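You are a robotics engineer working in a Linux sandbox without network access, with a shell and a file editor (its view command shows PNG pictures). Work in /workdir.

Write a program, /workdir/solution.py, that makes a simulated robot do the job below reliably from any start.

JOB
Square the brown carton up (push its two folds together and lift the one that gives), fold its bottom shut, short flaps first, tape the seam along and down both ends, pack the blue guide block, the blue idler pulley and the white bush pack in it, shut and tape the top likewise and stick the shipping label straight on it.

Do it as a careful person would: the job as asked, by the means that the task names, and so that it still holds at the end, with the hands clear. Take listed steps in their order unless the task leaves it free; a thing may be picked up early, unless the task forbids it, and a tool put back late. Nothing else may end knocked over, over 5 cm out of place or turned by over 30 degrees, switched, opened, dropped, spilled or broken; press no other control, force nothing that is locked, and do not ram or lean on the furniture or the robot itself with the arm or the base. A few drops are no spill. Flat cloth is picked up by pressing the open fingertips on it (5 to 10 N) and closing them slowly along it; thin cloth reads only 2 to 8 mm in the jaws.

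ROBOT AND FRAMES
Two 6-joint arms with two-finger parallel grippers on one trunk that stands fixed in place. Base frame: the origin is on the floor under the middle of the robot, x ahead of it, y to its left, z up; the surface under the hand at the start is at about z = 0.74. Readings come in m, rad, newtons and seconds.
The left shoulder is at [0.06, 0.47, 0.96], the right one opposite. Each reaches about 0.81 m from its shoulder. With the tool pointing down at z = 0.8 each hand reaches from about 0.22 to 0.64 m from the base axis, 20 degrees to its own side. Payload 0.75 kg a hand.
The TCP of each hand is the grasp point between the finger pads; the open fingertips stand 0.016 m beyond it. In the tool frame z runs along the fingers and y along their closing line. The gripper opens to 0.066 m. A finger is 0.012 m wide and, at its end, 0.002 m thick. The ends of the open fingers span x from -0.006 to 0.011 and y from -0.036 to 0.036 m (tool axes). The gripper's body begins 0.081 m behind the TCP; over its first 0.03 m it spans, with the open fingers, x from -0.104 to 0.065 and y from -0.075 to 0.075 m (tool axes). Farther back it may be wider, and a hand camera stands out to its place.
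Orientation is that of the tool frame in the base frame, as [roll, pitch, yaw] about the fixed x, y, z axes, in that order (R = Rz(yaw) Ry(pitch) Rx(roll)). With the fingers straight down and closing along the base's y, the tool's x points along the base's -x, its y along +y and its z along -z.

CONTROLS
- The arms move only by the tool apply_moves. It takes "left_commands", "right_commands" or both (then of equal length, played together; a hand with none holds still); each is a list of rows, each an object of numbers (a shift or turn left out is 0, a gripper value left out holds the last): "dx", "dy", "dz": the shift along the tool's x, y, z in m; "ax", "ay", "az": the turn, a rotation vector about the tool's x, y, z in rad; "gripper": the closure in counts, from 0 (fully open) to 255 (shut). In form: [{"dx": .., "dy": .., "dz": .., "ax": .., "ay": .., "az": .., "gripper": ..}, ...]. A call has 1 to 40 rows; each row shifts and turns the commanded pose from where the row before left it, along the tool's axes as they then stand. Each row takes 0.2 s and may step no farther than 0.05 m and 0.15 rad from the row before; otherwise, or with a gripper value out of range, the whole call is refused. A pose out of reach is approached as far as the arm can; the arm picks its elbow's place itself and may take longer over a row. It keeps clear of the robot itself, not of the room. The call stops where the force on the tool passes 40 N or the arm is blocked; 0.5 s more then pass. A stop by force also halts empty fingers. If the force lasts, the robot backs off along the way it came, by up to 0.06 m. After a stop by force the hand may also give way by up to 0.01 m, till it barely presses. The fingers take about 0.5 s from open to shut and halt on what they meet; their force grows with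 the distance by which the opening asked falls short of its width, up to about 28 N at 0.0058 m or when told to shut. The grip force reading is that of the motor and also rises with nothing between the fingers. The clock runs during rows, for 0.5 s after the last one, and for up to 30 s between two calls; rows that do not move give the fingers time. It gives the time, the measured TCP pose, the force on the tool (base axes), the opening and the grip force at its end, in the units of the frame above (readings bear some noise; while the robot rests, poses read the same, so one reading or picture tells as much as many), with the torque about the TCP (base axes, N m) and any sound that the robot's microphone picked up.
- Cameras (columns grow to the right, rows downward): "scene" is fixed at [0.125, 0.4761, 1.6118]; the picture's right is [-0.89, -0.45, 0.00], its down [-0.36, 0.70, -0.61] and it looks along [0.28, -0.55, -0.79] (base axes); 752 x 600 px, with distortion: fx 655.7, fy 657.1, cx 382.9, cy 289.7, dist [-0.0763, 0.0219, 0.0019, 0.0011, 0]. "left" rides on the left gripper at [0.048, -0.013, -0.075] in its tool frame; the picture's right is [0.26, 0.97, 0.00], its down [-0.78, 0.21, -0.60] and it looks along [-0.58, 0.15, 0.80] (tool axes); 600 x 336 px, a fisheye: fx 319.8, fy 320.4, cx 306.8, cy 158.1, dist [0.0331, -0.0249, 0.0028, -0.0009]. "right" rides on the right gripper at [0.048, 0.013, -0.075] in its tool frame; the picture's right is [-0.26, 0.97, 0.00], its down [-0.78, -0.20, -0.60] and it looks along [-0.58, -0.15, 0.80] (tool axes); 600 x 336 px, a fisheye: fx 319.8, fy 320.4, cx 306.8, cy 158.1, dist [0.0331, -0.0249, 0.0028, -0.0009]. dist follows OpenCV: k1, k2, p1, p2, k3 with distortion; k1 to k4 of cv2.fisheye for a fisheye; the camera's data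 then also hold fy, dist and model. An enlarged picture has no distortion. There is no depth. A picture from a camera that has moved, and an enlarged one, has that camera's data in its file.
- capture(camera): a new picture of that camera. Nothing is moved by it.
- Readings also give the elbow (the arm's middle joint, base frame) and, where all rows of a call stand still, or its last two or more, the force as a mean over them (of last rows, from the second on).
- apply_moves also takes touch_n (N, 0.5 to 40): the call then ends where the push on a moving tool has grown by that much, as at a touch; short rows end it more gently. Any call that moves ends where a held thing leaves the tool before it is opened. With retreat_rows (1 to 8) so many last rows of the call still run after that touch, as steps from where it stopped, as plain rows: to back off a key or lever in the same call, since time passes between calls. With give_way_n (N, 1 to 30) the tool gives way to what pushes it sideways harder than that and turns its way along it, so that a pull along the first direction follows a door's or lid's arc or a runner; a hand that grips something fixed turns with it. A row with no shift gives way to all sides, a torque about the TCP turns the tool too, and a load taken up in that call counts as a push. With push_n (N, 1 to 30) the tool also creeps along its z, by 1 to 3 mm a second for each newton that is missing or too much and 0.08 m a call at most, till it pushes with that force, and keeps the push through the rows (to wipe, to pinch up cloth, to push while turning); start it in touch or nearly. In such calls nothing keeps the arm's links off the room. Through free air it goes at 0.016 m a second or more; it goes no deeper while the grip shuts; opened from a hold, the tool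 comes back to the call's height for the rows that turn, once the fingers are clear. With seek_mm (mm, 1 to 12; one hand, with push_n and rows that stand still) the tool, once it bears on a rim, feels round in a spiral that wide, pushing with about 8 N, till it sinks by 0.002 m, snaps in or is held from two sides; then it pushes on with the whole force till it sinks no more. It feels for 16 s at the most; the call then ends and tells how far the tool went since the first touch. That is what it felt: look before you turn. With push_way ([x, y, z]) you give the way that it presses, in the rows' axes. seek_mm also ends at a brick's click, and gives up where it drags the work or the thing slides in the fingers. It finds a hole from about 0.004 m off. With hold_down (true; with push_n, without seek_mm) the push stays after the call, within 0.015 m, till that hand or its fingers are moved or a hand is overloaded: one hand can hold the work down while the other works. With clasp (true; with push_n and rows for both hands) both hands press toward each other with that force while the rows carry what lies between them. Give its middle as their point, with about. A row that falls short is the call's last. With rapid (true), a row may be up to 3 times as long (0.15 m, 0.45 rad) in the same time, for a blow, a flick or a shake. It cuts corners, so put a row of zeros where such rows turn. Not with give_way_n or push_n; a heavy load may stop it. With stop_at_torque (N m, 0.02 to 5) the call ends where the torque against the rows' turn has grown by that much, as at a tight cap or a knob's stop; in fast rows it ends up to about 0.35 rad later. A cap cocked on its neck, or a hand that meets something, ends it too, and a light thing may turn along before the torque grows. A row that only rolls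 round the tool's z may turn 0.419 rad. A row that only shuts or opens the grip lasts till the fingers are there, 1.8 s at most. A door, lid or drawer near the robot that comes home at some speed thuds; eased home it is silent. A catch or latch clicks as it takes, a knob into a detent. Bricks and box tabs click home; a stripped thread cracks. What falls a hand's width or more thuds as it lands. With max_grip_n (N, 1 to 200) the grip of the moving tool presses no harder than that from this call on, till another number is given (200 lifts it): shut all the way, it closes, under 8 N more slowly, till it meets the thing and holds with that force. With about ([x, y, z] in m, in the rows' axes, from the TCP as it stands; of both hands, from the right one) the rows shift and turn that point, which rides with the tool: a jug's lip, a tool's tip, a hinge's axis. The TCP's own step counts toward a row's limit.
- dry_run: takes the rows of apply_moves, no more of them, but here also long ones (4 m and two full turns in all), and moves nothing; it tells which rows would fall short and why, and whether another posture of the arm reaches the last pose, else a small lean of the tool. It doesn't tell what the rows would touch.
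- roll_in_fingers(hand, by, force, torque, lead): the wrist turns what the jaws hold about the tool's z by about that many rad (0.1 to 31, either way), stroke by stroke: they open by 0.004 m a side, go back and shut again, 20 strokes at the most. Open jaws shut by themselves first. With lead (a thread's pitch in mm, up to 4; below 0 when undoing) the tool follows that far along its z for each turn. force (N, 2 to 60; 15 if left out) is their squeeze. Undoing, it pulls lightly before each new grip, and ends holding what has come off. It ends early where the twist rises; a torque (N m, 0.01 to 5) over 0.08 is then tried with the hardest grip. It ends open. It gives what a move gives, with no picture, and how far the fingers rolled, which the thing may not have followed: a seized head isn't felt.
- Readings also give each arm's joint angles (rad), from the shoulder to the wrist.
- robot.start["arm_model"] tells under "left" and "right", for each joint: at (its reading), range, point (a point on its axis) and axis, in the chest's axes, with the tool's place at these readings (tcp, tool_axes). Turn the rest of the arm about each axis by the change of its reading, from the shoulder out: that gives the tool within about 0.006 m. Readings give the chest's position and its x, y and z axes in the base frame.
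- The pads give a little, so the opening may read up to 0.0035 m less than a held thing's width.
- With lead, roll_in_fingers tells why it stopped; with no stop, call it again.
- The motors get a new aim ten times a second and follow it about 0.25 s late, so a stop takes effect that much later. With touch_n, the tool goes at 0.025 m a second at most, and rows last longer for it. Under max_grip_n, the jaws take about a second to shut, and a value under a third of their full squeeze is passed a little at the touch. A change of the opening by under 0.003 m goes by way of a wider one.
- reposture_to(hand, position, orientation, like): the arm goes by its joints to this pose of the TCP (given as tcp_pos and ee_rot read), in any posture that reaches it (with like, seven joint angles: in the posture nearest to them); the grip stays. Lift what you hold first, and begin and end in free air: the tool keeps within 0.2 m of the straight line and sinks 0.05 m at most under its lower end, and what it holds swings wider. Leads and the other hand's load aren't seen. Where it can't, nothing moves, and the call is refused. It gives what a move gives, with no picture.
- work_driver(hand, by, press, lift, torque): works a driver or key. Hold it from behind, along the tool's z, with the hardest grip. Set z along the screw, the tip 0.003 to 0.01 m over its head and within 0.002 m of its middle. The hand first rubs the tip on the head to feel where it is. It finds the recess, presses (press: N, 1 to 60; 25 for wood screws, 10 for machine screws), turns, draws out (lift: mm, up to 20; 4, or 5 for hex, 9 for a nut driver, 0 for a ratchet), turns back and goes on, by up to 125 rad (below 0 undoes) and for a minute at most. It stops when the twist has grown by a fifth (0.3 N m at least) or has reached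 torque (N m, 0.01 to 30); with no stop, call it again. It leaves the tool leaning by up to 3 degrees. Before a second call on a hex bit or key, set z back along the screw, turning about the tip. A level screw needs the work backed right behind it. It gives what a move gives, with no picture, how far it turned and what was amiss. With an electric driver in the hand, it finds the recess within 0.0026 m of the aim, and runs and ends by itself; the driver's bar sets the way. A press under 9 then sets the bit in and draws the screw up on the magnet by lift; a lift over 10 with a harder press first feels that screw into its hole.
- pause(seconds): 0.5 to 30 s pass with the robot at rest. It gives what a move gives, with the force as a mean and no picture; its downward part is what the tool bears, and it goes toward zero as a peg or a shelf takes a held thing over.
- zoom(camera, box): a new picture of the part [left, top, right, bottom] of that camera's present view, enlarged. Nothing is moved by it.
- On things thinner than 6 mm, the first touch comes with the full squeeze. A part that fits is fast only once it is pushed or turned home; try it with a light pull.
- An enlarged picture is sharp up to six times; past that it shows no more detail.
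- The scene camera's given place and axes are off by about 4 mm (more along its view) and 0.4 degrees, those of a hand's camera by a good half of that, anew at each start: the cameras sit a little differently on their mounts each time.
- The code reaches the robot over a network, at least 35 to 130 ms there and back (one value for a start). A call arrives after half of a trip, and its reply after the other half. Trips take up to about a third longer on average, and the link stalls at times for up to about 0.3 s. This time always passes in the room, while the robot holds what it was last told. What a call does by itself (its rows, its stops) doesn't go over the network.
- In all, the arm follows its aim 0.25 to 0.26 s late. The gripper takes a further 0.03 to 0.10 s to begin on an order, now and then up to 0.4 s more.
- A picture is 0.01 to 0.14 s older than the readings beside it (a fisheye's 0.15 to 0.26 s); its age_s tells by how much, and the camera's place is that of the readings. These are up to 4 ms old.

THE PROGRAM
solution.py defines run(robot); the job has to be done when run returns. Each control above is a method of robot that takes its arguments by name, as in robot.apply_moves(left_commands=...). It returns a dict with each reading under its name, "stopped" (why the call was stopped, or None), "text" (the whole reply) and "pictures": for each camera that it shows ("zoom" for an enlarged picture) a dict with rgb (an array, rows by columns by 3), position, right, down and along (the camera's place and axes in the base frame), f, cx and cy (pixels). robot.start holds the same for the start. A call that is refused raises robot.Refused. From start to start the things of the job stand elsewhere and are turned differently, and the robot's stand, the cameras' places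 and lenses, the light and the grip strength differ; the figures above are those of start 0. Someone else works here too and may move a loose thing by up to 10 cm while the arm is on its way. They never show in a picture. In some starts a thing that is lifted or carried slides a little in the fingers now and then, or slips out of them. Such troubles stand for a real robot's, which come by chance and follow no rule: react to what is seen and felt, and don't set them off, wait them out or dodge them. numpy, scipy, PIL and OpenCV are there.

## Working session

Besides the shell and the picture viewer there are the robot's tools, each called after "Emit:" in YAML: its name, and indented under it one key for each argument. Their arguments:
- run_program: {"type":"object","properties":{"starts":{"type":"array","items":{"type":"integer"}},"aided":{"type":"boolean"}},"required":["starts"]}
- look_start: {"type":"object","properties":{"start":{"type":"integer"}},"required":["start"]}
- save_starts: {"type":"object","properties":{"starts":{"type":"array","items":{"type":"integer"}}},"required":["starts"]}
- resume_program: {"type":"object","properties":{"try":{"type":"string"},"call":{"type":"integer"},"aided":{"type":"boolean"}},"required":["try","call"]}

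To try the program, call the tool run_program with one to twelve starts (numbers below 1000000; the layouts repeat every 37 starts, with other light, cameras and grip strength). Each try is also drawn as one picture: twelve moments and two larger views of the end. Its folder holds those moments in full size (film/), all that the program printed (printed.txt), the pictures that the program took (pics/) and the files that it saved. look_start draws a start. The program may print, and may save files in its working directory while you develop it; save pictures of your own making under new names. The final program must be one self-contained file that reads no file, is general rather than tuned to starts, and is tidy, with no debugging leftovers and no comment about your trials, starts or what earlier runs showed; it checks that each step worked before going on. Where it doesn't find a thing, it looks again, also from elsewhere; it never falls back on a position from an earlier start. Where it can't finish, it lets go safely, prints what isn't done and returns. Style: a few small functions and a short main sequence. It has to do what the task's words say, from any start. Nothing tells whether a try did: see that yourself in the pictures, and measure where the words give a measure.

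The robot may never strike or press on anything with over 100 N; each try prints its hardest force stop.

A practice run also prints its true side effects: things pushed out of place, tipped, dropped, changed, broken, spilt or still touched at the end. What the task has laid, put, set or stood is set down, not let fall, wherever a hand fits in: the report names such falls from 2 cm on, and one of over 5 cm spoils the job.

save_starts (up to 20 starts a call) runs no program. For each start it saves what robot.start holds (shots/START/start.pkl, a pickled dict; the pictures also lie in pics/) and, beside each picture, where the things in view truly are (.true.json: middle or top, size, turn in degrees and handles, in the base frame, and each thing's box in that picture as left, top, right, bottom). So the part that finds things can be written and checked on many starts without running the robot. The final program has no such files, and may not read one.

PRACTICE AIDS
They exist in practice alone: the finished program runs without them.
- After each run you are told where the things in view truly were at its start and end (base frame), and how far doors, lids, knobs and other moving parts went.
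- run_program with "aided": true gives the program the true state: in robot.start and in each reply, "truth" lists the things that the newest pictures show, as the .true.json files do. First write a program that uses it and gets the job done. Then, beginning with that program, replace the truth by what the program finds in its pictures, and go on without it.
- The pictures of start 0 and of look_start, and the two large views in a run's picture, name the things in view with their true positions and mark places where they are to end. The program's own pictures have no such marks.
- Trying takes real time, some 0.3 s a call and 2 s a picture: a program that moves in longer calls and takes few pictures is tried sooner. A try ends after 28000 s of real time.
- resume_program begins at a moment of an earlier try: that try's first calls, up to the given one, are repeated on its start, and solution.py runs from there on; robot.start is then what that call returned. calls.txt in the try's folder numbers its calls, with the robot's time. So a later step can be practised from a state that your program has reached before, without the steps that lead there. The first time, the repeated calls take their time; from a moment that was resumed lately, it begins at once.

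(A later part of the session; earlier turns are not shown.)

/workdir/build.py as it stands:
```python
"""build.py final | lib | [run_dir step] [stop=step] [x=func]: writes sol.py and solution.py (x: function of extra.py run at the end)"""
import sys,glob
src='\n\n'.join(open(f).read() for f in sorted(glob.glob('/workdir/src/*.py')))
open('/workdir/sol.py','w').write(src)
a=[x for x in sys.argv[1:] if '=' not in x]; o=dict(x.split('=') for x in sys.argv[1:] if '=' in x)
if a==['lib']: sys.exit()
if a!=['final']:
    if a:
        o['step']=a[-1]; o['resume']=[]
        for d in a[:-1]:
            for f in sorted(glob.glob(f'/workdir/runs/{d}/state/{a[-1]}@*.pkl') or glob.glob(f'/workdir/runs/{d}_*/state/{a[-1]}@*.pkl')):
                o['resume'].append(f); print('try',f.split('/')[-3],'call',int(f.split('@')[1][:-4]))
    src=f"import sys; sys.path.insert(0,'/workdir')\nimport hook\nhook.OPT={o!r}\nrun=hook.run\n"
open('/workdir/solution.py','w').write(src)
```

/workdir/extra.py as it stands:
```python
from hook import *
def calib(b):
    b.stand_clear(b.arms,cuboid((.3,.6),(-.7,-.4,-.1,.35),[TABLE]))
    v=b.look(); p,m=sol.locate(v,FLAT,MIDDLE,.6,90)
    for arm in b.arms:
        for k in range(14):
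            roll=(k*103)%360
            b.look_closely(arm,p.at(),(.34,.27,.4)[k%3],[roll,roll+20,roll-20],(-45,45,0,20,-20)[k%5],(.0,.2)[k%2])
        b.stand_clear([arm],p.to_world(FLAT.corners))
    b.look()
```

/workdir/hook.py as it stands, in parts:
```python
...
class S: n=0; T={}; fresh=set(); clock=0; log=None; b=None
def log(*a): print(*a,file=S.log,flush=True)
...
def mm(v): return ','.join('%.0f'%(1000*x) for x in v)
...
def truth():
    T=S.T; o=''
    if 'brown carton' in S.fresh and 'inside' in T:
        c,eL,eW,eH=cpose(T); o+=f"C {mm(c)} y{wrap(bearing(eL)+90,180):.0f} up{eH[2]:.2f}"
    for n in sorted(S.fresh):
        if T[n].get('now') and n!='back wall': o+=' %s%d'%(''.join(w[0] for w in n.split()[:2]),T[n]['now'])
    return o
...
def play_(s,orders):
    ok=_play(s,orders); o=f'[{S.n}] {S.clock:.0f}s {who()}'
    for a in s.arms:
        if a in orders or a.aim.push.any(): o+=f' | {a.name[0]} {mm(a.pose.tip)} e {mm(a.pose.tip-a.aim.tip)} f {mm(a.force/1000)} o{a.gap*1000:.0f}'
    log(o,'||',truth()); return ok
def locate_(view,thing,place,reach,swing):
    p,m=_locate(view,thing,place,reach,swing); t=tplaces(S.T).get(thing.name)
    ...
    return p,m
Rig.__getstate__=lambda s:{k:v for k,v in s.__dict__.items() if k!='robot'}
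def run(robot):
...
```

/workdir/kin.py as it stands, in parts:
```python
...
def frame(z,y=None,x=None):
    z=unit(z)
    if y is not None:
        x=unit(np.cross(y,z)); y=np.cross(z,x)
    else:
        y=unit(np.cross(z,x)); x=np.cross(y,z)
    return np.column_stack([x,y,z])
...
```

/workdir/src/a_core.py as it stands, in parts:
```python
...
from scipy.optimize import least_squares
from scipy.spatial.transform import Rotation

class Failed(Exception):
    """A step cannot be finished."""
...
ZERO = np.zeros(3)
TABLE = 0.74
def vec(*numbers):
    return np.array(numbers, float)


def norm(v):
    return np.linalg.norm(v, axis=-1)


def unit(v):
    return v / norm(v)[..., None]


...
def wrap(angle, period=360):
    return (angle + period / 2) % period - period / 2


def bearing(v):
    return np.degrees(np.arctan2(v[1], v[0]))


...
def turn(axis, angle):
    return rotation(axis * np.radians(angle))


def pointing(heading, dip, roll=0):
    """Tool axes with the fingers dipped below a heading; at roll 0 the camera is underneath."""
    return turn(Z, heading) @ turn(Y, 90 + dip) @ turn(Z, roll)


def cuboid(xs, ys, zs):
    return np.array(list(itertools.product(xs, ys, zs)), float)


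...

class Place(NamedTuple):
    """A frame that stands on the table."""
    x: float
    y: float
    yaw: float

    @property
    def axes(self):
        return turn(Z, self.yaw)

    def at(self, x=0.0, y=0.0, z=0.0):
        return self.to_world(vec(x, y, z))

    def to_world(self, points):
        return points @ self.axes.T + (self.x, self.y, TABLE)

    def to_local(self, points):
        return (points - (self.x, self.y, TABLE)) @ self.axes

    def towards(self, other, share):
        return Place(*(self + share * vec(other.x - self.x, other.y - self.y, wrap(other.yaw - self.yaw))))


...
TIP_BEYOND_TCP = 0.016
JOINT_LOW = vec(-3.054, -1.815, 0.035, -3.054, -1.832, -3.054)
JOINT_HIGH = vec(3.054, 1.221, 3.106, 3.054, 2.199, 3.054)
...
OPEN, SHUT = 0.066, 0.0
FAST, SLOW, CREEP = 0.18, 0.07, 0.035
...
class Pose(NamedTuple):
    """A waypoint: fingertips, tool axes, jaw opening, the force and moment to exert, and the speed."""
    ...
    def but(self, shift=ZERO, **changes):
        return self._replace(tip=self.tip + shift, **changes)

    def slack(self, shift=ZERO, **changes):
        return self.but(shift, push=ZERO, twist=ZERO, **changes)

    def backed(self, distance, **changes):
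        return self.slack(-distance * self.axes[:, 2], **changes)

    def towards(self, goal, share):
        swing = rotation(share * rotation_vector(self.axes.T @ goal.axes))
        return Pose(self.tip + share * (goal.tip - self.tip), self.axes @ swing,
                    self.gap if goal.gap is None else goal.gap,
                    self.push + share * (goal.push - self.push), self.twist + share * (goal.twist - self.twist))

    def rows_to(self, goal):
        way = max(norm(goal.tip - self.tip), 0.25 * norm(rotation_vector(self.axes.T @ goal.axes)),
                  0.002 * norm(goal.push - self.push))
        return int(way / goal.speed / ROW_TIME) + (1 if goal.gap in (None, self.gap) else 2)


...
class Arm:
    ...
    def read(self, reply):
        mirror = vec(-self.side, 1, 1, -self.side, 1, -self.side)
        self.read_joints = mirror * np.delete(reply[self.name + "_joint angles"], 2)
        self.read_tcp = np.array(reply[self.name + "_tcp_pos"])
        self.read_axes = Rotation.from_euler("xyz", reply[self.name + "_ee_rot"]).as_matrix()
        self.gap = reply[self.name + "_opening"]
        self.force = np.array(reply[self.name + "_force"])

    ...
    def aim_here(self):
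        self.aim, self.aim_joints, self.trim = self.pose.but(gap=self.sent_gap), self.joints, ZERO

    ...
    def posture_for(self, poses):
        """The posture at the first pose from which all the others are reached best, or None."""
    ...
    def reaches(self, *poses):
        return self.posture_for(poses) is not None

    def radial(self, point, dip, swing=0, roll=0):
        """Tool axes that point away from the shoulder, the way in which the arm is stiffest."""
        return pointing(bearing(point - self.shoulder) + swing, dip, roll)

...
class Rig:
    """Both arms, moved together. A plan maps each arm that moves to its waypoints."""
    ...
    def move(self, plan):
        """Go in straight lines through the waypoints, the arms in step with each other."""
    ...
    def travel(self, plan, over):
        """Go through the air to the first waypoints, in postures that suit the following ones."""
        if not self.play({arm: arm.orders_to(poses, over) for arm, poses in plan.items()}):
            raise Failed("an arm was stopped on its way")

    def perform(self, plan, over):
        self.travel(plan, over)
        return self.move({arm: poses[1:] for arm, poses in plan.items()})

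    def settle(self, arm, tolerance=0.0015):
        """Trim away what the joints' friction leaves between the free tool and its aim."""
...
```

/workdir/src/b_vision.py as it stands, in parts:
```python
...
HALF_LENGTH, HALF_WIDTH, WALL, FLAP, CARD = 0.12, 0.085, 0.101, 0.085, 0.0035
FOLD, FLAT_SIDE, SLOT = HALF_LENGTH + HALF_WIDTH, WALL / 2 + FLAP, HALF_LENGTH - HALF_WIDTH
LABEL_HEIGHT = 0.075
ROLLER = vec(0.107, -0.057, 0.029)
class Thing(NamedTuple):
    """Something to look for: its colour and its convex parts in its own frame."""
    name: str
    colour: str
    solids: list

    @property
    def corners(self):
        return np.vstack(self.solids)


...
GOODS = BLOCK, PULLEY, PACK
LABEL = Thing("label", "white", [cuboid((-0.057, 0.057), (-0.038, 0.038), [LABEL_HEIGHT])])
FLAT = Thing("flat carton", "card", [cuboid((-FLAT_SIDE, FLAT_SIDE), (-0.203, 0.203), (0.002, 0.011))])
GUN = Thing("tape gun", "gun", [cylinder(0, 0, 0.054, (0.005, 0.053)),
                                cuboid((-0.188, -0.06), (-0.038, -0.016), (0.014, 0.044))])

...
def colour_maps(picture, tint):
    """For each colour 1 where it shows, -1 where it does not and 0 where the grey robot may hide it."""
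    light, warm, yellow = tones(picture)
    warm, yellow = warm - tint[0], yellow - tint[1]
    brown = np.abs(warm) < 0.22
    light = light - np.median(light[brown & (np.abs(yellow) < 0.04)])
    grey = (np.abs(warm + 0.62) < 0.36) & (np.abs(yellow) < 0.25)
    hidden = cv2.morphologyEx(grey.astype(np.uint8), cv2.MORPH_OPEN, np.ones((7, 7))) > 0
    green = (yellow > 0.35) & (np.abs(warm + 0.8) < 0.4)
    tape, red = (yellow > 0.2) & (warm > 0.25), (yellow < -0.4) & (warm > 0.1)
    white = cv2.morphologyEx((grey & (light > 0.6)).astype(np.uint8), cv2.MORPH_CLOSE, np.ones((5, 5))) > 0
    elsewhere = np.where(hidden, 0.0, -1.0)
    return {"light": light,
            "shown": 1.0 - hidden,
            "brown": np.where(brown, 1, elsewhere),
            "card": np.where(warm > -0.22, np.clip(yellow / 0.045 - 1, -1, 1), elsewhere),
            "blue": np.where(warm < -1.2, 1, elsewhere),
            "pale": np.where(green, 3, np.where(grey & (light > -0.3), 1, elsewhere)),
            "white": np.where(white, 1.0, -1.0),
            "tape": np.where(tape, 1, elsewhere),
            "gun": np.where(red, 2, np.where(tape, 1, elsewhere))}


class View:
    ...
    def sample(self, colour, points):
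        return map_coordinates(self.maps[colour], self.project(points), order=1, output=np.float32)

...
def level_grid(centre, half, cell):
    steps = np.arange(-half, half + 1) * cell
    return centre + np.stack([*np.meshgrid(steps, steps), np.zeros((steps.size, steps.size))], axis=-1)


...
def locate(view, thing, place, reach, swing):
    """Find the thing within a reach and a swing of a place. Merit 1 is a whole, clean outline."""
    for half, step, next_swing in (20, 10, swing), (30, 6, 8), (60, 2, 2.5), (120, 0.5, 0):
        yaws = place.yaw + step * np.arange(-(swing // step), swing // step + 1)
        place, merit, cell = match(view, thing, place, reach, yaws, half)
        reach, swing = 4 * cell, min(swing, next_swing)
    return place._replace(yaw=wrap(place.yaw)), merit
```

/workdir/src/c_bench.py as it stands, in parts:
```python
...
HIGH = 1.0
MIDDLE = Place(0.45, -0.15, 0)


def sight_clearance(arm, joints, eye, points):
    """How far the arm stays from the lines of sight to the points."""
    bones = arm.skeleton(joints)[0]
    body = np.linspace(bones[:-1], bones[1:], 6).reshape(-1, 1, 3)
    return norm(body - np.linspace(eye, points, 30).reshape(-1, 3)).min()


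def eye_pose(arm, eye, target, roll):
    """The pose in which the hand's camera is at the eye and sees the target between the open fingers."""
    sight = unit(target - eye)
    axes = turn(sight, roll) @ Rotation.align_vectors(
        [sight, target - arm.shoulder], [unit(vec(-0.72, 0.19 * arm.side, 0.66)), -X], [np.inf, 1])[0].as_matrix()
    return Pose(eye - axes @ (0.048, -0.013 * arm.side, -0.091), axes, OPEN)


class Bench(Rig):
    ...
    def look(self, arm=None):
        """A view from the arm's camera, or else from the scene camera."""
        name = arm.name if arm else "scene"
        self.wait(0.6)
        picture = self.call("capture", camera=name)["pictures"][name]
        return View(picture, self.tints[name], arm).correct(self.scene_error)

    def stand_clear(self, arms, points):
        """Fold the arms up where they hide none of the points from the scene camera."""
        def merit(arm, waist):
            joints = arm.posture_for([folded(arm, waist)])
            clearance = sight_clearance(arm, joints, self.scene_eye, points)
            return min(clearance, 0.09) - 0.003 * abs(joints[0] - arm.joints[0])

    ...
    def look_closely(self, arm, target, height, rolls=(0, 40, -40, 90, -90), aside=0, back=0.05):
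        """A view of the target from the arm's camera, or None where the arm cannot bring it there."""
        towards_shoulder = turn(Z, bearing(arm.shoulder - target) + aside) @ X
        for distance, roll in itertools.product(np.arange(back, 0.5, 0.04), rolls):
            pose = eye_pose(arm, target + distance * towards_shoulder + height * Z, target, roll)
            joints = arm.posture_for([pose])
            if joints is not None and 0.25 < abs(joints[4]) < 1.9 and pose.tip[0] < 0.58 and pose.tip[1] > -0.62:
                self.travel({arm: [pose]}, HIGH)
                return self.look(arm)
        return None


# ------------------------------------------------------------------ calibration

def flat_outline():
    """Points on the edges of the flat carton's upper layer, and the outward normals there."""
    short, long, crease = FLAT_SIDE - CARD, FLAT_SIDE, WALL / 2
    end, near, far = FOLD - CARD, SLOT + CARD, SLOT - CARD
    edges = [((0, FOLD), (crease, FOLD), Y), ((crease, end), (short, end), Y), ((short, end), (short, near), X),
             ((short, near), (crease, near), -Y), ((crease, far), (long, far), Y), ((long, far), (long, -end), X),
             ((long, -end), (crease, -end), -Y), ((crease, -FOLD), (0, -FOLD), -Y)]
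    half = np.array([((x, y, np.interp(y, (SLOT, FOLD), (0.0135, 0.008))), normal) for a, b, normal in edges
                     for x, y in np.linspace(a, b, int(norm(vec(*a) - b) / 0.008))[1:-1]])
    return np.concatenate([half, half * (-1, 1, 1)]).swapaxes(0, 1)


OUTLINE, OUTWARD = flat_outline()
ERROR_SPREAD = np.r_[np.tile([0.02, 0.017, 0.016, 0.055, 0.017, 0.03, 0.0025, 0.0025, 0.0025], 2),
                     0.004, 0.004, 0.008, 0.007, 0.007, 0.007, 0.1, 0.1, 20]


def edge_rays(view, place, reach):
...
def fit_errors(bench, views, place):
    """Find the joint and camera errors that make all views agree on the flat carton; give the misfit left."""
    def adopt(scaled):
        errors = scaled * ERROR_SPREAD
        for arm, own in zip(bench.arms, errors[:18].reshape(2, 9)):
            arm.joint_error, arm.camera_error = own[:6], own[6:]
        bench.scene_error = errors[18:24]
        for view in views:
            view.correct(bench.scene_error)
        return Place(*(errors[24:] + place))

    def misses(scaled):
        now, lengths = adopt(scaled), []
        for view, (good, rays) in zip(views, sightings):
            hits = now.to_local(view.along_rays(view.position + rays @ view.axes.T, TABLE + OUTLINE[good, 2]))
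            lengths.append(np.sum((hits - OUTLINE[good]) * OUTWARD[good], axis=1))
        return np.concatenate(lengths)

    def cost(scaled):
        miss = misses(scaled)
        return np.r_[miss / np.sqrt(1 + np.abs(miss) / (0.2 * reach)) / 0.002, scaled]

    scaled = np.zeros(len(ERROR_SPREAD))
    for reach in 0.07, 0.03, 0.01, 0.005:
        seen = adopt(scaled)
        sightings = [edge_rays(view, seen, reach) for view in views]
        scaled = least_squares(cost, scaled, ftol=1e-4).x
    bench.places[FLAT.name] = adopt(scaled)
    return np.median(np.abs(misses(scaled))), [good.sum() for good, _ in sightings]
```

```bash
cd /workdir && python3 - <<'E'
s=open('src/a_core.py').read()
s=s.replace("vec(-3.054, -1.815, 0.035,","vec(-3.054, -1.815, 0.46,")
s=s.replace("from scipy.spatial.transform","from scipy.spatial import ConvexHull\nfrom scipy.spatial.transform")
s=s.replace('''def cuboid(''','''def frame(z, towards_x):
    y = unit(np.cross(z, towards_x))
    return np.column_stack([np.cross(y, unit(z)), y, unit(z)])


def cuboid(''')
s=s.replace('''class Place(''','''def clearance(points, solids):
    """The least distance of the points from any of the convex solids."""
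    return min(((points @ faces[:, :3].T + faces[:, 3]).max(axis=1).min()
                for faces in (ConvexHull(solid).equations for solid in solids)), default=1.0)


class Place(''')
s=s.replace('''    def rows_to(self, goal):''','''    def to_world(self, points):
        return self.tip + points @ self.axes.T

    def rows_to(self, goal):''')
open('src/a_core.py','w').write(s)

s=open('src/b_vision.py').read()
s=s.replace('''    """Something to look for: its colour and its convex parts in its own frame."""
    name: str
    colour: str
    solids: list
''','''    """Something to look for: its colour, its convex parts in its own frame, and the merit that proves it."""
    name: str
    colour: str
    solids: list
    proof: float = 0.55
''')
s=s.replace("(0.002, 0.011))])","(0.002, 0.011))], 0.4)").replace("(0.014, 0.044))])","(0.014, 0.044))], 0.45)")
s=s.replace('''            "brown": np.where(brown, 1, elsewhere),
''','''            "table": 1.0 * (brown & (np.abs(yellow) < 0.06) & (light < 0.35)),
''')
open('src/b_vision.py','w').write(s)

s=open('src/c_bench.py').read()
a=s.index('    sight = unit(target - eye)'); b=s.index('    return Pose(eye - axes')
s=s[:a]+'''    sight = unit(target - eye)
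    axes = turn(sight, roll) @ frame(sight, target - arm.shoulder + Z) @ frame(vec(-0.72, 0.19 * arm.side, 0.66), -X).T
'''+s[b:]
s=s.replace('''            clearance = sight_clearance(arm, joints, self.scene_eye, points)
            return min(clearance, 0.09) - 0.003 * abs(joints[0] - arm.joints[0])''','''            room = sight_clearance(arm, joints, self.scene_eye, points)
            return min(room, 0.09) - 0.003 * abs(joints[0] - arm.joints[0])''')
s=s.replace('''                return self.look(arm)
        return None
''','''                return self.look(arm)
        return None

    def views_of(self, points, arm, idle):
        """Ever more thorough views: the scene as it is, with the idle arms out of it, and from an arm's camera."""
        yield self.look()
        if idle:
            self.stand_clear(idle, points)
            yield self.look()
        if arm in idle:
            for shift in ZERO, 0.15 * X, -0.15 * Y, 0.15 * Y:
                yield self.look_closely(arm, points.mean(axis=0) + shift, 0.36)

    def find(self, thing, arm, idle, reach=0.25, swing=180):
        """Where the thing is now, sought around where it was."""
        place = self.places[thing.name]
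        for view in filter(None, self.views_of(place.to_world(thing.corners), arm, idle)):
            seen, merit = locate(view, thing, place, reach, swing)
            if merit > thing.proof:
                self.places[thing.name] = seen
                return seen
        raise Failed(f"the {thing.name} is not to be seen")
''')
s=s.replace('''    half = np.array([((x, y, np.interp(y, (SLOT, FOLD), (0.0135, 0.008))), normal) for a, b, normal in edges
                     for x, y in np.linspace''','''    half = np.array([((x, y, np.interp(y, (SLOT, FOLD), (0.013, 0.0075))) + 0.0012 * normal, normal)
                     for a, b, normal in edges for x, y in np.linspace''').replace("end, near, far = FOLD - CARD, SLOT + CARD, SLOT - CARD","end, near, far = FOLD - CARD, SLOT + 0.0045, SLOT - 0.0045")
s=s.replace("    return np.median(np.abs(misses(scaled))), [good.sum() for good, _ in sightings]\n","""    return np.percentile(np.abs(misses(scaled)), 75)


def find_flat(bench, reach):
    \"\"\"The flat carton, with its y towards the fold that is nearer to the slots in its upper side.\"\"\"
    place, view = bench.find(FLAT, bench.right, bench.arms, reach, 90), bench.look()
    slots = vec(*(cuboid((-0.12, -0.1, -0.08, 0.08, 0.1, 0.12), [y], [0.012]) for y in np.arange(0.02, 0.05, 0.001)))
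    bench.places[FLAT.name] = min(place, place._replace(yaw=wrap(place.yaw + 180)),
                                  key=lambda turned: view.sample("light", turned.to_world(slots)).mean(axis=1).min())
    return bench.places[FLAT.name]


def calibrate(bench):
    \"\"\"Learn where the hands and cameras truly are by looking at the flat carton from many sides.\"\"\"
    bench.places[FLAT.name] = MIDDLE
    bench.stand_clear(bench.arms, WHOLE_TABLE)
    for _ in range(3):
        place, views = find_flat(bench, 0.4), []
        for arm in bench.arms:
            for height, roll, aside, back in VIEWPOINTS:
                views.append(bench.look_closely(arm, place.at(), height, (roll, roll + 20, roll - 20), aside, back))
            bench.stand_clear([arm], WHOLE_TABLE)
        misfit = fit_errors(bench, [bench.look(), *filter(None, views)], place)
        for arm in bench.arms:
            arm.aim_here()
        if misfit < 0.0016 and norm(find_flat(bench, 0.2).at() - place.at()) < 0.03:
            return
    raise Failed("the cameras do not agree on the flat carton")
""")
s=s.replace('''MIDDLE = Place(0.45, -0.15, 0)
''','''MIDDLE = Place(0.45, -0.15, 0)
WHOLE_TABLE = cuboid((0.32, 0.6), (-0.55, -0.3, 0, 0.3), [TABLE])
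''')
s=s.replace('''OUTLINE, OUTWARD = flat_outline()
''','''OUTLINE, OUTWARD = flat_outline()
VIEWPOINTS = [(0.34, -130, 0, 0), (0.29, -75, -40, 0.2), (0.4, -25, 40, 0),
              (0.29, 25, 0, 0.3), (0.38, 75, 40, 0.2), (0.31, 130, -20, 0)]
''')
open('src/c_bench.py','w').write(s)
E
cat > src/d_goods.py <<'E'
# ------------------------------------------------------------------ the goods

FEEDER = cuboid((-0.057, 0.087), (-0.06, 0.06), (0, LABEL_HEIGHT + 0.003))
WORK_ZONE = cuboid((0.1, 0.53), (-0.7, 0.17), (TABLE - 0.1, TABLE + 0.1))
GRIP_HEIGHT = 0.008


def survey(bench):
    """Find the things of the job and the edges of the table."""
    for thing in (LABEL, *GOODS):
        bench.places[thing.name] = Place(0.42, 0.15, 0)
        bench.find(thing, bench.left, [bench.left], 0.4, 90)
    bench.places[GUN.name] = Place(0.45, -0.55, 0)
    bench.gun_home = bench.find(GUN, bench.right, bench.arms, 0.4)
    bench.stand_clear(bench.arms, WHOLE_TABLE)
    grid = level_grid(vec(0.5, 0.2, TABLE), 80, 0.005)
    bare = cv2.medianBlur(bench.look().sample("table", grid), 5) > 0.5
    bench.table_front = grid[0, bare.sum(axis=0) > 20, 0].min()
    bench.table_left = grid[bare.sum(axis=1) > 20, 0, 1].max()


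def hand_points(gap):
    """Points on the outside of the hand, from between its fingertips."""
    fingers = [(x * (0.006 + 0.36 * up), side * (gap / 2 + thickness), -up) for up in np.arange(0, 0.08, 0.007)
               for thickness in (0.1 * up, 0.003 + 0.43 * up) for x in (-1, 0, 1) for side in (-1, 1)]
    return np.vstack([fingers, cuboid((-0.02, 0.02), np.linspace(-0.075, 0.075, 7), [-0.094]),
                      cuboid([0.065], (-0.03, 0.03), [-0.085])])


def obstacles(bench, thing):
    others = [bench.places[other.name].to_world(other.corners) for other in GOODS
              if other.name != thing.name and other.name in bench.places]
    return [bench.places[LABEL.name].to_world(FEEDER), *others]


def grasps(thing, place):
    """Ways to take the thing across its width, each with how far it is from plain and central."""
    length, width, _ = np.ptp(thing.corners, axis=0)
    play = 0.6 * (length - width)
    for yaw, offset, lean in itertools.product(range(0, 360, 180 if play > 0.005 else 20),
                                               {0, play, -play}, (0, 25, -25)):
        pose = Pose(place.at(offset, 0, GRIP_HEIGHT), pointing(place.yaw + yaw, 90 + lean), min(OPEN, width + 0.016))
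        yield pose, abs(offset) / 20 + abs(lean) / 20000


def best_grasp(bench, thing, place):
    """The reachable grasp with most room for the hand, and whether it is a plain one."""
    arm, solids, options = bench.left, obstacles(bench, thing), []
    for pose, oddness in grasps(thing, place):
        joints = arm.posture_for([pose, pose.backed(0.06)])
        if joints is not None:
            room = clearance(pose.to_world(hand_points(pose.gap)), solids)
            options.append((min(room, 0.004) + min(room, 0.02) / 50 - oddness - abs(joints[5]) / 20000, oddness, pose))
    if not options:
        raise Failed(f"the {thing.name} is out of reach")
    _, oddness, pose = max(options, key=lambda option: option[0])
    return pose, oddness == 0


def overhead(arm, pose, height):
    """The pose lifted, and leant away from the shoulder as far as the arm's reach demands."""
    across = turn(Z, bearing(pose.tip - arm.shoulder)) @ Y
    leant = [pose.slack(height * Z, axes=turn(across, -lean) @ pose.axes, speed=FAST) for lean in range(0, 65, 5)]
    return next((high for high in leant if arm.reaches(high, pose)), leant[-1])


def hover_and_look(bench, arm, thing, grasp, swing):
    """Look at the thing once more from above its grasp; give its place, or None if it has gone."""
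    bench.travel({arm: [overhead(arm, grasp.but(0.05 * grasp.axes[:, 0], gap=OPEN), 0.13), grasp]}, TABLE + 0.17)
    place, merit = locate(bench.look(arm), thing, bench.places[thing.name], 0.02, swing)
    return place if merit > 0.7 * thing.proof else None


def holds(arm, thing):
    return abs(arm.gap - np.ptp(thing.corners[:, 1]) + 0.002) < 0.007


def pick(bench, thing):
    """Lift the thing with the left hand; give the hand's pose in the thing's frame."""
    arm = bench.left
    for _ in range(5):
        grasp = best_grasp(bench, thing, bench.find(thing, arm, [arm], 0.4, 90))[0]
        place = hover_and_look(bench, arm, thing, grasp, 10)
        if place is None:
            continue
        grasp = best_grasp(bench, thing, place)[0]
        bench.travel({arm: [overhead(arm, grasp.backed(0.05), 0.08), grasp]}, TABLE + 0.13)
        bench.move({arm: [grasp.backed(0.035)]})
        bench.settle(arm)
        out = 0.033 * Z + 0.025 * unit(place.at() - bench.places[LABEL.name].at())
        bench.move({arm: [grasp.but(speed=SLOW)]})
        if arm.pose.tip[2] < grasp.tip[2] + 0.009:
            bench.move({arm: [grasp.but(gap=SHUT), *[grasp.but(gap=SHUT)] * 3, grasp.but(out * Z, gap=SHUT, speed=SLOW),
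                              overhead(arm, grasp.but(out, gap=SHUT), 0), overhead(arm, grasp.but(out, gap=SHUT), 0.09)]})
            if holds(arm, thing):
                return Pose(place.to_local(grasp.tip), place.axes.T @ grasp.axes)
        bench.move({arm: [overhead(arm, grasp, 0.12)]})
    raise Failed(f"the {thing.name} cannot be picked up")


def gripping(place, grip):
    """Where the hand is when the thing that it holds by this grip is at the place."""
    return Pose(place.to_world(grip.tip), place.axes @ grip.axes)


def free_spot(bench, thing, grip):
    """A place beside the work zone with room for the thing and for the hand on it."""
    def merit(place):
        pose, corners = gripping(place, grip), place.to_world(thing.corners)
        margin = min(corners[:, 0].min() - bench.table_front, bench.table_left - corners[:, 1].max(),
                     clearance(corners, [WORK_ZONE]) + 0.01)
        if margin < 0.012 or not bench.left.reaches(pose, pose.but(0.12 * Z)):
            return -1
        room = clearance(np.vstack([corners, pose.to_world(hand_points(OPEN))]), solids)
        return min(room, 0.03) + min(margin, 0.03) / 3 + place.y / 100

    solids = obstacles(bench, thing)
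    return max((Place(*spot) for spot in cuboid(np.arange(0.3, 0.57, 0.02), np.arange(0.2, 0.5, 0.02), (0, 90, 180, 270))),
               key=merit)


def set_aside(bench, thing):
    arm = bench.left
    grip = pick(bench, thing)
    place = free_spot(bench, thing, grip)
    down = gripping(place, grip)
    bench.perform({arm: [down.but(0.12 * Z), down.but(0.04 * Z), down.but(push=-2 * Z, speed=SLOW)]}, TABLE + 0.13)
    bench.move({arm: [down.but(gap=OPEN), down, down.backed(0.04, speed=SLOW), overhead(arm, down.backed(0.04), 0.09)]})
    bench.places[thing.name] = place


def in_the_way(bench, thing):
    return clearance(bench.places[thing.name].to_world(thing.corners), [WORK_ZONE]) < -0.01


def make_room(bench):
    """Move the goods and the tape gun away from where the carton is worked on."""
    for _ in range(8):
        pending = [thing for thing in GOODS if in_the_way(bench, thing)]
        if not pending:
            break
        thing = max(pending, key=lambda thing: bench.places[thing.name].y)
        set_aside(bench, thing)
        bench.find(thing, bench.left, [bench.left], 0.4, 90)
    else:
        raise Failed("the goods cannot be moved out of the way")
E
cat > src/e_gun.py <<'E'
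# ------------------------------------------------------------------ the tape gun

GUN_GRIP = Pose(vec(-0.07, -0.027, 0.005), pointing(0, 47, 180))
GUN_MASS_CENTRE, GUN_WEIGHT = vec(0.0, -0.015, 0.029), 4.4
GUN_PARK = Place(0.52, -0.61, 0)


def gun_pose(grip, roller, axes, force=ZERO, speed=SLOW):
    """The hand's pose that puts the gun's roller at a point, bears the gun and presses the roller with a force."""
    to_tip, weight = axes @ (grip.tip - ROLLER), GUN_WEIGHT * Z
    twist = np.cross(force, to_tip) + np.cross(axes @ (GUN_MASS_CENTRE - grip.tip), weight)
    return Pose(roller + to_tip, axes @ grip.axes, SHUT, force + weight, twist, speed)


def gun_over(place, grip, height, speed=SLOW):
    return gun_pose(grip, place.to_world(ROLLER) + height * Z, place.axes, speed=speed)


def has_gun(arm):
    return 0.012 < arm.gap < 0.03


def gun_grasp(arm, place):
    """The grasp on the handle, swung a little if the wrist's limits ask for it."""
    grasp = gripping(place, GUN_GRIP).but(gap=0.05)
    swung = [grasp.but(axes=turn(Z, swing) @ grasp.axes) for swing in (0, 3, -3, 6, -6, 9, -9, 12, -12)]
    return next((pose for pose in swung if arm.reaches(pose, pose.but(0.12 * Z))), grasp)


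def take_gun(bench):
    arm = bench.right
    for _ in range(4):
        place = bench.places[GUN.name]
        view = bench.look_closely(arm, place.at(-0.05), 0.3)
        place, merit = locate(view, GUN, place, 0.15, 60) if view else (place, 0)
        if merit < GUN.proof:
            place = bench.find(GUN, arm, [arm], 0.5)
        bench.places[GUN.name], grasp = place, gun_grasp(arm, place)
        bench.perform({arm: [grasp.but(0.12 * Z), grasp.but(0.05 * Z), grasp.but(speed=SLOW)]}, TABLE + 0.2)
        bench.move({arm: [grasp.but(gap=SHUT)] * 4 + [gun_over(place, GUN_GRIP, 0.1)]})
        if has_gun(arm):
            return
        bench.move({arm: [grasp.but(0.12 * Z)]})
    raise Failed("the tape gun cannot be picked up")


def lay_gun(bench, place):
    arm, down = bench.right, gun_grasp(bench.right, place)
    above = gun_over(place, GUN_GRIP, 0.1).but(axes=down.axes)
    bench.perform({arm: [above, above.but(-0.07 * Z), down.but(speed=CREEP)]}, TABLE + 0.1)
    bench.move({arm: [down, down, down.but(0.06 * Z, speed=SLOW), down.but(0.12 * Z)]})
    bench.places[GUN.name] = place


def park_gun(bench):
    if bench.places[GUN.name].to_world(GUN.corners)[:, 1].max() > GUN_PARK.y + 0.07:
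        take_gun(bench)
        lay_gun(bench, GUN_PARK)
E
sed -i 's/down.but(speed=CREEP)\]}, TABLE + 0.1)/down.but(gap=SHUT, speed=CREEP)]}, TABLE + 0.1)/' src/e_gun.py
cat > src/f_erect.py <<'E'
# ------------------------------------------------------------------ squaring the carton up

def slide_flat(bench, start, goal):
    """Slide the flat carton over the table under one fingertip of each hand."""
    def touching(arm, share):
        place = start.towards(goal, min(1, 1.6 * share))._replace(yaw=start.towards(goal, share).yaw)
        tip = place.to_world(turn(Z, wrap(goal.yaw - start.yaw) / 2) @ (0, 0.11 * arm.side, 0.008))
        return Pose(tip, arm.radial(tip, 50 if arm is bench.left else 70), SHUT, -5 * Z, speed=SLOW)

    ways = {arm: [touching(arm, share) for share in np.linspace(0, 1, 9)] for arm in bench.arms}
    bench.perform({arm: [way[0].slack(0.1 * Z), *way, way[-1].slack(0.02 * Z), way[-1].slack(0.1 * Z, speed=FAST)]
                   for arm, way in ways.items()}, TABLE + 0.15)


def line_up(bench):
    """Bring the flat carton square in front of the robot, with both folds in reach."""
    label_front = bench.places[LABEL.name].to_world(LABEL.corners)[:, 0].min()
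    goal = Place(np.clip(label_front - 0.085, 0.36, 0.4), -0.225, 0)
    for _ in range(5):
        bench.stand_clear(bench.arms, goal.to_world(FLAT.corners))
        place = find_flat(bench, 0.25)
        if norm(place.at() - goal.at()) < 0.018 and abs(place.yaw) < 6:
            return place
        slide_flat(bench, place, goal)
    raise Failed("the flat carton cannot be lined up")
E
cat > src/z_main.py <<'E'
STEPS = [("find the carton", calibrate), ("find the other things", survey), ("make room", make_room),
         ("park the gun", park_gun), ("line the carton up", line_up)]
E
python3 - <<'E'
s=open('/workdir/hook.py').read()
s=s.replace("Rig.__getstate__","""_fit=sol.fit_errors
def fit_(b,views,place):
    r=_fit(b,views,place); log('    FIT',len(views),round(r*1e3,2),[mm(a.joint_error) for a in b.arms],[mm(a.camera_error) for a in b.arms],mm(b.scene_error)); return r
sol.fit_errors=fit_
Rig.__getstate__""")
s=s.replace("""    log(o,'||',truth()); return ok""","""    for a in s.arms:
        for k in ('red tape gun','blue guide block','blue idler pulley','white bush pack','shipping label'):
            if k in S.fresh and a.gap<.06 and norm(a.pose.tip-S.T[k]['centre'])<.1: o+=f" <{k.split()[-1]} "+' '.join(mm((x-a.pose.tip)@a.pose.axes) for x in [S.T[k]['centre']]+S.T[k].get('handles',[]))+f" t{S.T[k]['tilt']}>"
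    log(o,'||',truth()); return ok""")
open('/workdir/hook.py','w').write(s)
E
python3 build.py; python3 -c "import hook"
```

```text
(no output)
```

Emit:
run_program:
  starts: [0,6,13,24]
  aided: true

```text
start 0: the program ran to its end; ended at 213 s after 109 calls; force stops 0; side effects: none; picture: runs/053_start0/film.png
truly, at the start (base frame, m): brown carton middle [0.42, -0.065, 0.742], turned -90.0 degrees; blue guide block middle [0.428, 0.128, 0.754], turned 54.0 degrees; brown carton inside top [0.375, -0.065, 0.828], turned -90.0 degrees; blue idler pulley middle [0.288, 0.258, 0.753], turned -99.0 degrees; white bush pack middle [0.464, 0.295, 0.755], turned 99.0 degrees; shipping label middle [0.535, 0.17, 0.815], turned -90.0 degrees; brown carton front bottom flap middle [0.326, -0.065, 0.742], turned to 0.0 degrees (shut 90.0, open 0.0); brown carton left bottom flap middle [0.33, -0.03, 0.749], turned to 0.0 degrees (shut 90.0, open 0.0); brown carton back bottom flap middle [0.326, -0.235, 0.752], turned to 0.0 degrees (shut 90.0, open 0.0); label feeder middle [0.561, 0.17, 0.777], turned -90.0 degrees; brown carton left wall middle [0.42, -0.03, 0.749], turned to 2.0 degrees (shut 90.0, open 0.0); brown carton back wall middle [0.42, -0.235, 0.752], turned to 178.0 degrees (shut 90.0, open 0.0); brown carton front top flap middle [0.514, -0.065, 0.742], turned to 0.0 degrees (shut 90.0, open 0.0); brown carton left top flap middle [0.51, -0.03, 0.749], turned to 0.0 degrees (shut 90.0, open 0.0); brown carton back top flap middle [0.514, -0.235, 0.752], turned to 0.0 degrees (shut 90.0, open 0.0); red tape gun middle [0.434, -0.486, 0.769], turned 10.0 degrees
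truly, at the end (base frame, m): brown carton middle [0.409, -0.133, 0.742], turned -92.0 degrees; blue guide block middle [0.316, 0.421, 0.754], turned 90.0 degrees; brown carton inside top [0.364, -0.131, 0.828], turned -92.0 degrees; blue idler pulley middle [0.288, 0.258, 0.753], turned -99.0 degrees; white bush pack middle [0.464, 0.295, 0.755], turned 99.0 degrees; shipping label middle [0.535, 0.17, 0.815], turned -90.0 degrees; brown carton back bottom flap middle [0.309, -0.299, 0.752], turned to 0.0 degrees (shut 90.0, open 0.0); brown carton back wall middle [0.403, -0.302, 0.752], turned to 178.0 degrees (shut 90.0, open 0.0); brown carton back top flap middle [0.496, -0.306, 0.752], turned to 0.0 degrees (shut 90.0, open 0.0); brown carton front bottom flap middle [0.315, -0.129, 0.742], turned to 0.1 degrees (shut 90.0, open 0.0); brown carton left bottom flap middle [0.32, -0.094, 0.749], turned to 0.0 degrees (shut 90.0, open 0.0); red tape gun middle [0.487, -0.611, 0.769], turned 0.0 degrees; brown carton left wall middle [0.41, -0.098, 0.749], turned to 2.0 degrees (shut 90.0, open 0.0); label feeder middle [0.561, 0.17, 0.777], turned -90.0 degrees; brown carton front top flap middle [0.503, -0.136, 0.742], turned to 0.0 degrees (shut 90.0, open 0.0)
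truly, parts that move: brown carton front bottom flap turns from 90 (shut) to 0 (open) degrees: 0 at the start, 0 to 0.1 on the way, 0.1 at the end; brown carton left bottom flap turns from 90 (shut) to 0 (open) degrees: 0 at the start, 0 to 0 on the way, 0 at the end; brown carton back bottom flap turns from 90 (shut) to 0 (open) degrees: 0 at the start, 0 to 0 on the way, 0 at the end; brown carton left wall turns from 90 (shut) to 0 (open) degrees: 2 at the start, 2 to 2 on the way, 2 at the end; brown carton back wall turns from 90 (shut) to 0 (open) degrees: 178 at the start, 178 to 178 on the way, 178 at the end; brown carton front top flap turns from 90 (shut) to 0 (open) degrees: 0 at the start, 0 to 0 on the way, 0 at the end; brown carton left top flap turns from 90 (shut) to 0 (open) degrees: 0 at the start, 0 to 0 on the way, 0 at the end; brown carton back top flap turns from 90 (shut) to 0 (open) degrees: 0 at the start, 0 to 0 on the way, 0 at the end
DONE 213s call 109 C 409,-133,827 y-2 up0.00 fb0 lw2 rw2

start 6: the program ran to its end; ended at 207 s after 117 calls; force stops 0; side effects: none; picture: runs/053_start6/film.png
truly, at the start (base frame, m): brown carton middle [0.47, -0.165, 0.742], turned -90.0 degrees; blue guide block middle [0.43, 0.058, 0.754], turned 64.0 degrees; brown carton inside top [0.425, -0.165, 0.828], turned -90.0 degrees; blue idler pulley middle [0.343, 0.202, 0.753], turned 3.0 degrees; white bush pack middle [0.459, 0.184, 0.755], turned -126.0 degrees; shipping label middle [0.585, 0.07, 0.815], turned -90.0 degrees; brown carton left bottom flap middle [0.38, -0.13, 0.749], turned to 0.0 degrees (shut 90.0, open 0.0); brown carton front bottom flap middle [0.376, -0.165, 0.742], turned to 0.0 degrees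 (shut 90.0, open 0.0); brown carton left wall middle [0.47, -0.13, 0.749], turned to 2.0 degrees (shut 90.0, open 0.0); brown carton back bottom flap middle [0.376, -0.335, 0.752], turned to 0.0 degrees (shut 90.0, open 0.0); label feeder middle [0.611, 0.07, 0.777], turned -90.0 degrees; brown carton right bottom flap middle [0.38, -0.37, 0.745], turned to -0.0 degrees (shut 90.0, open 0.0); brown carton back wall middle [0.47, -0.335, 0.752], turned to 178.0 degrees (shut 90.0, open 0.0); brown carton left top flap middle [0.56, -0.13, 0.749], turned to 0.0 degrees (shut 90.0, open 0.0); brown carton front top flap middle [0.564, -0.165, 0.742], turned to 0.0 degrees (shut 90.0, open 0.0); brown carton right wall middle [0.47, -0.37, 0.745], turned to 2.0 degrees (shut 90.0, open 0.0)
truly, at the end (base frame, m): brown carton middle [0.47, -0.165, 0.742], turned -90.0 degrees; blue guide block middle [0.463, 0.336, 0.754], turned 90.0 degrees; brown carton inside top [0.425, -0.165, 0.828], turned -90.0 degrees; blue idler pulley middle [0.343, 0.202, 0.753], turned 3.0 degrees; white bush pack middle [0.346, 0.333, 0.755], turned -90.0 degrees; shipping label middle [0.585, 0.07, 0.815], turned -90.0 degrees
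truly, parts that move: brown carton left bottom flap turns from 90 (shut) to 0 (open) degrees: 0 at the start, 0 to 0 on the way, 0 at the end; brown carton front bottom flap turns from 90 (shut) to 0 (open) degrees: 0 at the start, 0 to 0 on the way, 0 at the end; brown carton left wall turns from 90 (shut) to 0 (open) degrees: 2 at the start, 2 to 2 on the way, 2 at the end; brown carton back bottom flap turns from 90 (shut) to 0 (open) degrees: 0 at the start, 0 to 0 on the way, 0 at the end; brown carton right bottom flap turns from 90 (shut) to 0 (open) degrees: -0 at the start, -0 to -0 on the way, -0 at the end; brown carton back wall turns from 90 (shut) to 0 (open) degrees: 178 at the start, 178 to 178 on the way, 178 at the end; brown carton left top flap turns from 90 (shut) to 0 (open) degrees: 0 at the start, 0 to 0 on the way, 0 at the end; brown carton front top flap turns from 90 (shut) to 0 (open) degrees: 0 at the start, 0 to 0 on the way, 0 at the end
FAILED step 4 call 117 207s: the left hand cannot work at [ 0.4   -0.115  0.848] C 470,-165,827 y0 up0.00

start 13: the program ran to its end; ended at 204 s after 113 calls; force stops 0; side effects: none; picture: runs/053_start13/film.png
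truly, at the start (base frame, m): brown carton middle [0.354, -0.172, 0.742], turned 7.0 degrees; blue guide block middle [0.335, 0.077, 0.754], turned 50.0 degrees; brown carton inside top [0.359, -0.217, 0.828], turned 7.0 degrees; blue idler pulley middle [0.42, 0.301, 0.753], turned 165.0 degrees; white bush pack middle [0.368, 0.185, 0.755], turned 169.0 degrees; shipping label middle [0.546, 0.1, 0.815], turned -70.0 degrees; brown carton left wall middle [0.319, -0.176, 0.749], turned to 2.0 degrees (shut 90.0, open 0.0); brown carton left bottom flap middle [0.33, -0.266, 0.749], turned to 0.0 degrees (shut 90.0, open 0.0); brown carton front bottom flap middle [0.365, -0.265, 0.742], turned to 0.0 degrees (shut 90.0, open 0.0); brown carton left top flap middle [0.309, -0.087, 0.749], turned to 0.0 degrees (shut 90.0, open 0.0); brown carton front top flap middle [0.343, -0.079, 0.742], turned to 0.0 degrees (shut 90.0, open 0.0); brown carton back wall middle [0.523, -0.152, 0.752], turned to 178.0 degrees (shut 90.0, open 0.0); brown carton back bottom flap middle [0.534, -0.245, 0.752], turned to 0.0 degrees (shut 90.0, open 0.0); brown carton back top flap middle [0.512, -0.059, 0.752], turned to 0.0 degrees (shut 90.0, open 0.0); red tape gun middle [0.413, -0.453, 0.769], turned 17.0 degrees; label feeder middle [0.571, 0.109, 0.777], turned -70.0 degrees
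truly, at the end (base frame, m): brown carton middle [0.354, -0.172, 0.742], turned 7.0 degrees; blue guide block middle [0.424, 0.439, 0.754], turned 90.0 degrees; brown carton inside top [0.359, -0.217, 0.828], turned 7.0 degrees; blue idler pulley middle [0.42, 0.301, 0.753], turned 165.0 degrees; white bush pack middle [0.306, 0.437, 0.755], turned 180.0 degrees; shipping label middle [0.546, 0.1, 0.815], turned -70.0 degrees; red tape gun middle [0.483, -0.616, 0.769], turned 0.0 degrees
truly, parts that move: brown carton left wall turns from 90 (shut) to 0 (open) degrees: 2 at the start, 2 to 2 on the way, 2 at the end; brown carton left bottom flap turns from 90 (shut) to 0 (open) degrees: 0 at the start, 0 to 0 on the way, 0 at the end; brown carton front bottom flap turns from 90 (shut) to 0 (open) degrees: 0 at the start, 0 to 0 on the way, 0 at the end; brown carton left top flap turns from 90 (shut) to 0 (open) degrees: 0 at the start, 0 to 0 on the way, 0 at the end; brown carton front top flap turns from 90 (shut) to 0 (open) degrees: 0 at the start, 0 to 0 on the way, 0 at the end; brown carton back wall turns from 90 (shut) to 0 (open) degrees: 178 at the start, 178 to 178 on the way, 178 at the end; brown carton back bottom flap turns from 90 (shut) to 0 (open) degrees: 0 at the start, 0 to 0 on the way, 0 at the end; brown carton back top flap turns from 90 (shut) to 0 (open) degrees: 0 at the start, 0 to 0 on the way, 0 at the end
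FAILED step 4 call 113 204s: the left hand cannot work at [ 0.475 -0.152  0.848] C 354,-172,827 y-83 up0.00

start 24: the program ran to its end; ended at 180 s after 101 calls; force stops 0; side effects: none; picture: runs/053_start24/film.png
truly, at the start (base frame, m): brown carton middle [0.42, -0.065, 0.742], turned -90.0 degrees; blue guide block middle [0.425, 0.102, 0.754], turned -81.0 degrees; brown carton inside top [0.375, -0.065, 0.828], turned -90.0 degrees; blue idler pulley middle [0.292, 0.272, 0.753], turned 116.0 degrees; white bush pack middle [0.423, 0.201, 0.755], turned 147.0 degrees; shipping label middle [0.535, 0.17, 0.815], turned -90.0 degrees; brown carton left bottom flap middle [0.33, -0.03, 0.749], turned to 0.0 degrees (shut 90.0, open 0.0); brown carton front bottom flap middle [0.326, -0.065, 0.742], turned to 0.0 degrees (shut 90.0, open 0.0); brown carton left wall middle [0.42, -0.03, 0.749], turned to 2.0 degrees (shut 90.0, open 0.0); brown carton back bottom flap middle [0.326, -0.235, 0.752], turned to 0.0 degrees (shut 90.0, open 0.0); brown carton left top flap middle [0.51, -0.03, 0.749], turned to 0.0 degrees (shut 90.0, open 0.0); brown carton back wall middle [0.42, -0.235, 0.752], turned to 178.0 degrees (shut 90.0, open 0.0); brown carton front top flap middle [0.514, -0.065, 0.742], turned to 0.0 degrees (shut 90.0, open 0.0); label feeder middle [0.561, 0.17, 0.777], turned -90.0 degrees; brown carton right bottom flap middle [0.33, -0.27, 0.745], turned to -0.0 degrees (shut 90.0, open 0.0); brown carton right wall middle [0.42, -0.27, 0.745], turned to 2.0 degrees (shut 90.0, open 0.0)
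truly, at the end (base frame, m): brown carton middle [0.399, -0.13, 0.742], turned -90.0 degrees; blue guide block middle [0.325, 0.435, 0.754], turned -90.0 degrees; brown carton inside top [0.354, -0.13, 0.828], turned -90.0 degrees; blue idler pulley middle [0.292, 0.272, 0.753], turned 116.0 degrees; white bush pack middle [0.423, 0.201, 0.755], turned 147.0 degrees; shipping label middle [0.535, 0.17, 0.815], turned -90.0 degrees; red tape gun middle [0.487, -0.619, 0.769], turned 1.0 degrees; label feeder middle [0.561, 0.17, 0.777], turned -90.0 degrees; brown carton right bottom flap middle [0.309, -0.334, 0.745], turned to 0.0 degrees (shut 90.0, open 0.0)
truly, parts that move: brown carton left bottom flap turns from 90 (shut) to 0 (open) degrees: 0 at the start, 0 to 0 on the way, 0 at the end; brown carton front bottom flap turns from 90 (shut) to 0 (open) degrees: 0 at the start, 0 to 0.1 on the way, 0.1 at the end; brown carton left wall turns from 90 (shut) to 0 (open) degrees: 2 at the start, 2 to 2 on the way, 2 at the end; brown carton back bottom flap turns from 90 (shut) to 0 (open) degrees: 0 at the start, 0 to 0 on the way, 0 at the end; brown carton left top flap turns from 90 (shut) to 0 (open) degrees: 0 at the start, 0 to 0 on the way, 0 at the end; brown carton back wall turns from 90 (shut) to 0 (open) degrees: 178 at the start, 178 to 178 on the way, 178 at the end; brown carton front top flap turns from 90 (shut) to 0 (open) degrees: 0 at the start, 0 to 0.1 on the way, 0.1 at the end; brown carton right bottom flap turns from 90 (shut) to 0 (open) degrees: -0 at the start, -0 to -0 on the way, 0 at the end
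DONE 180s call 101 C 399,-130,827 y0 up0.00
```

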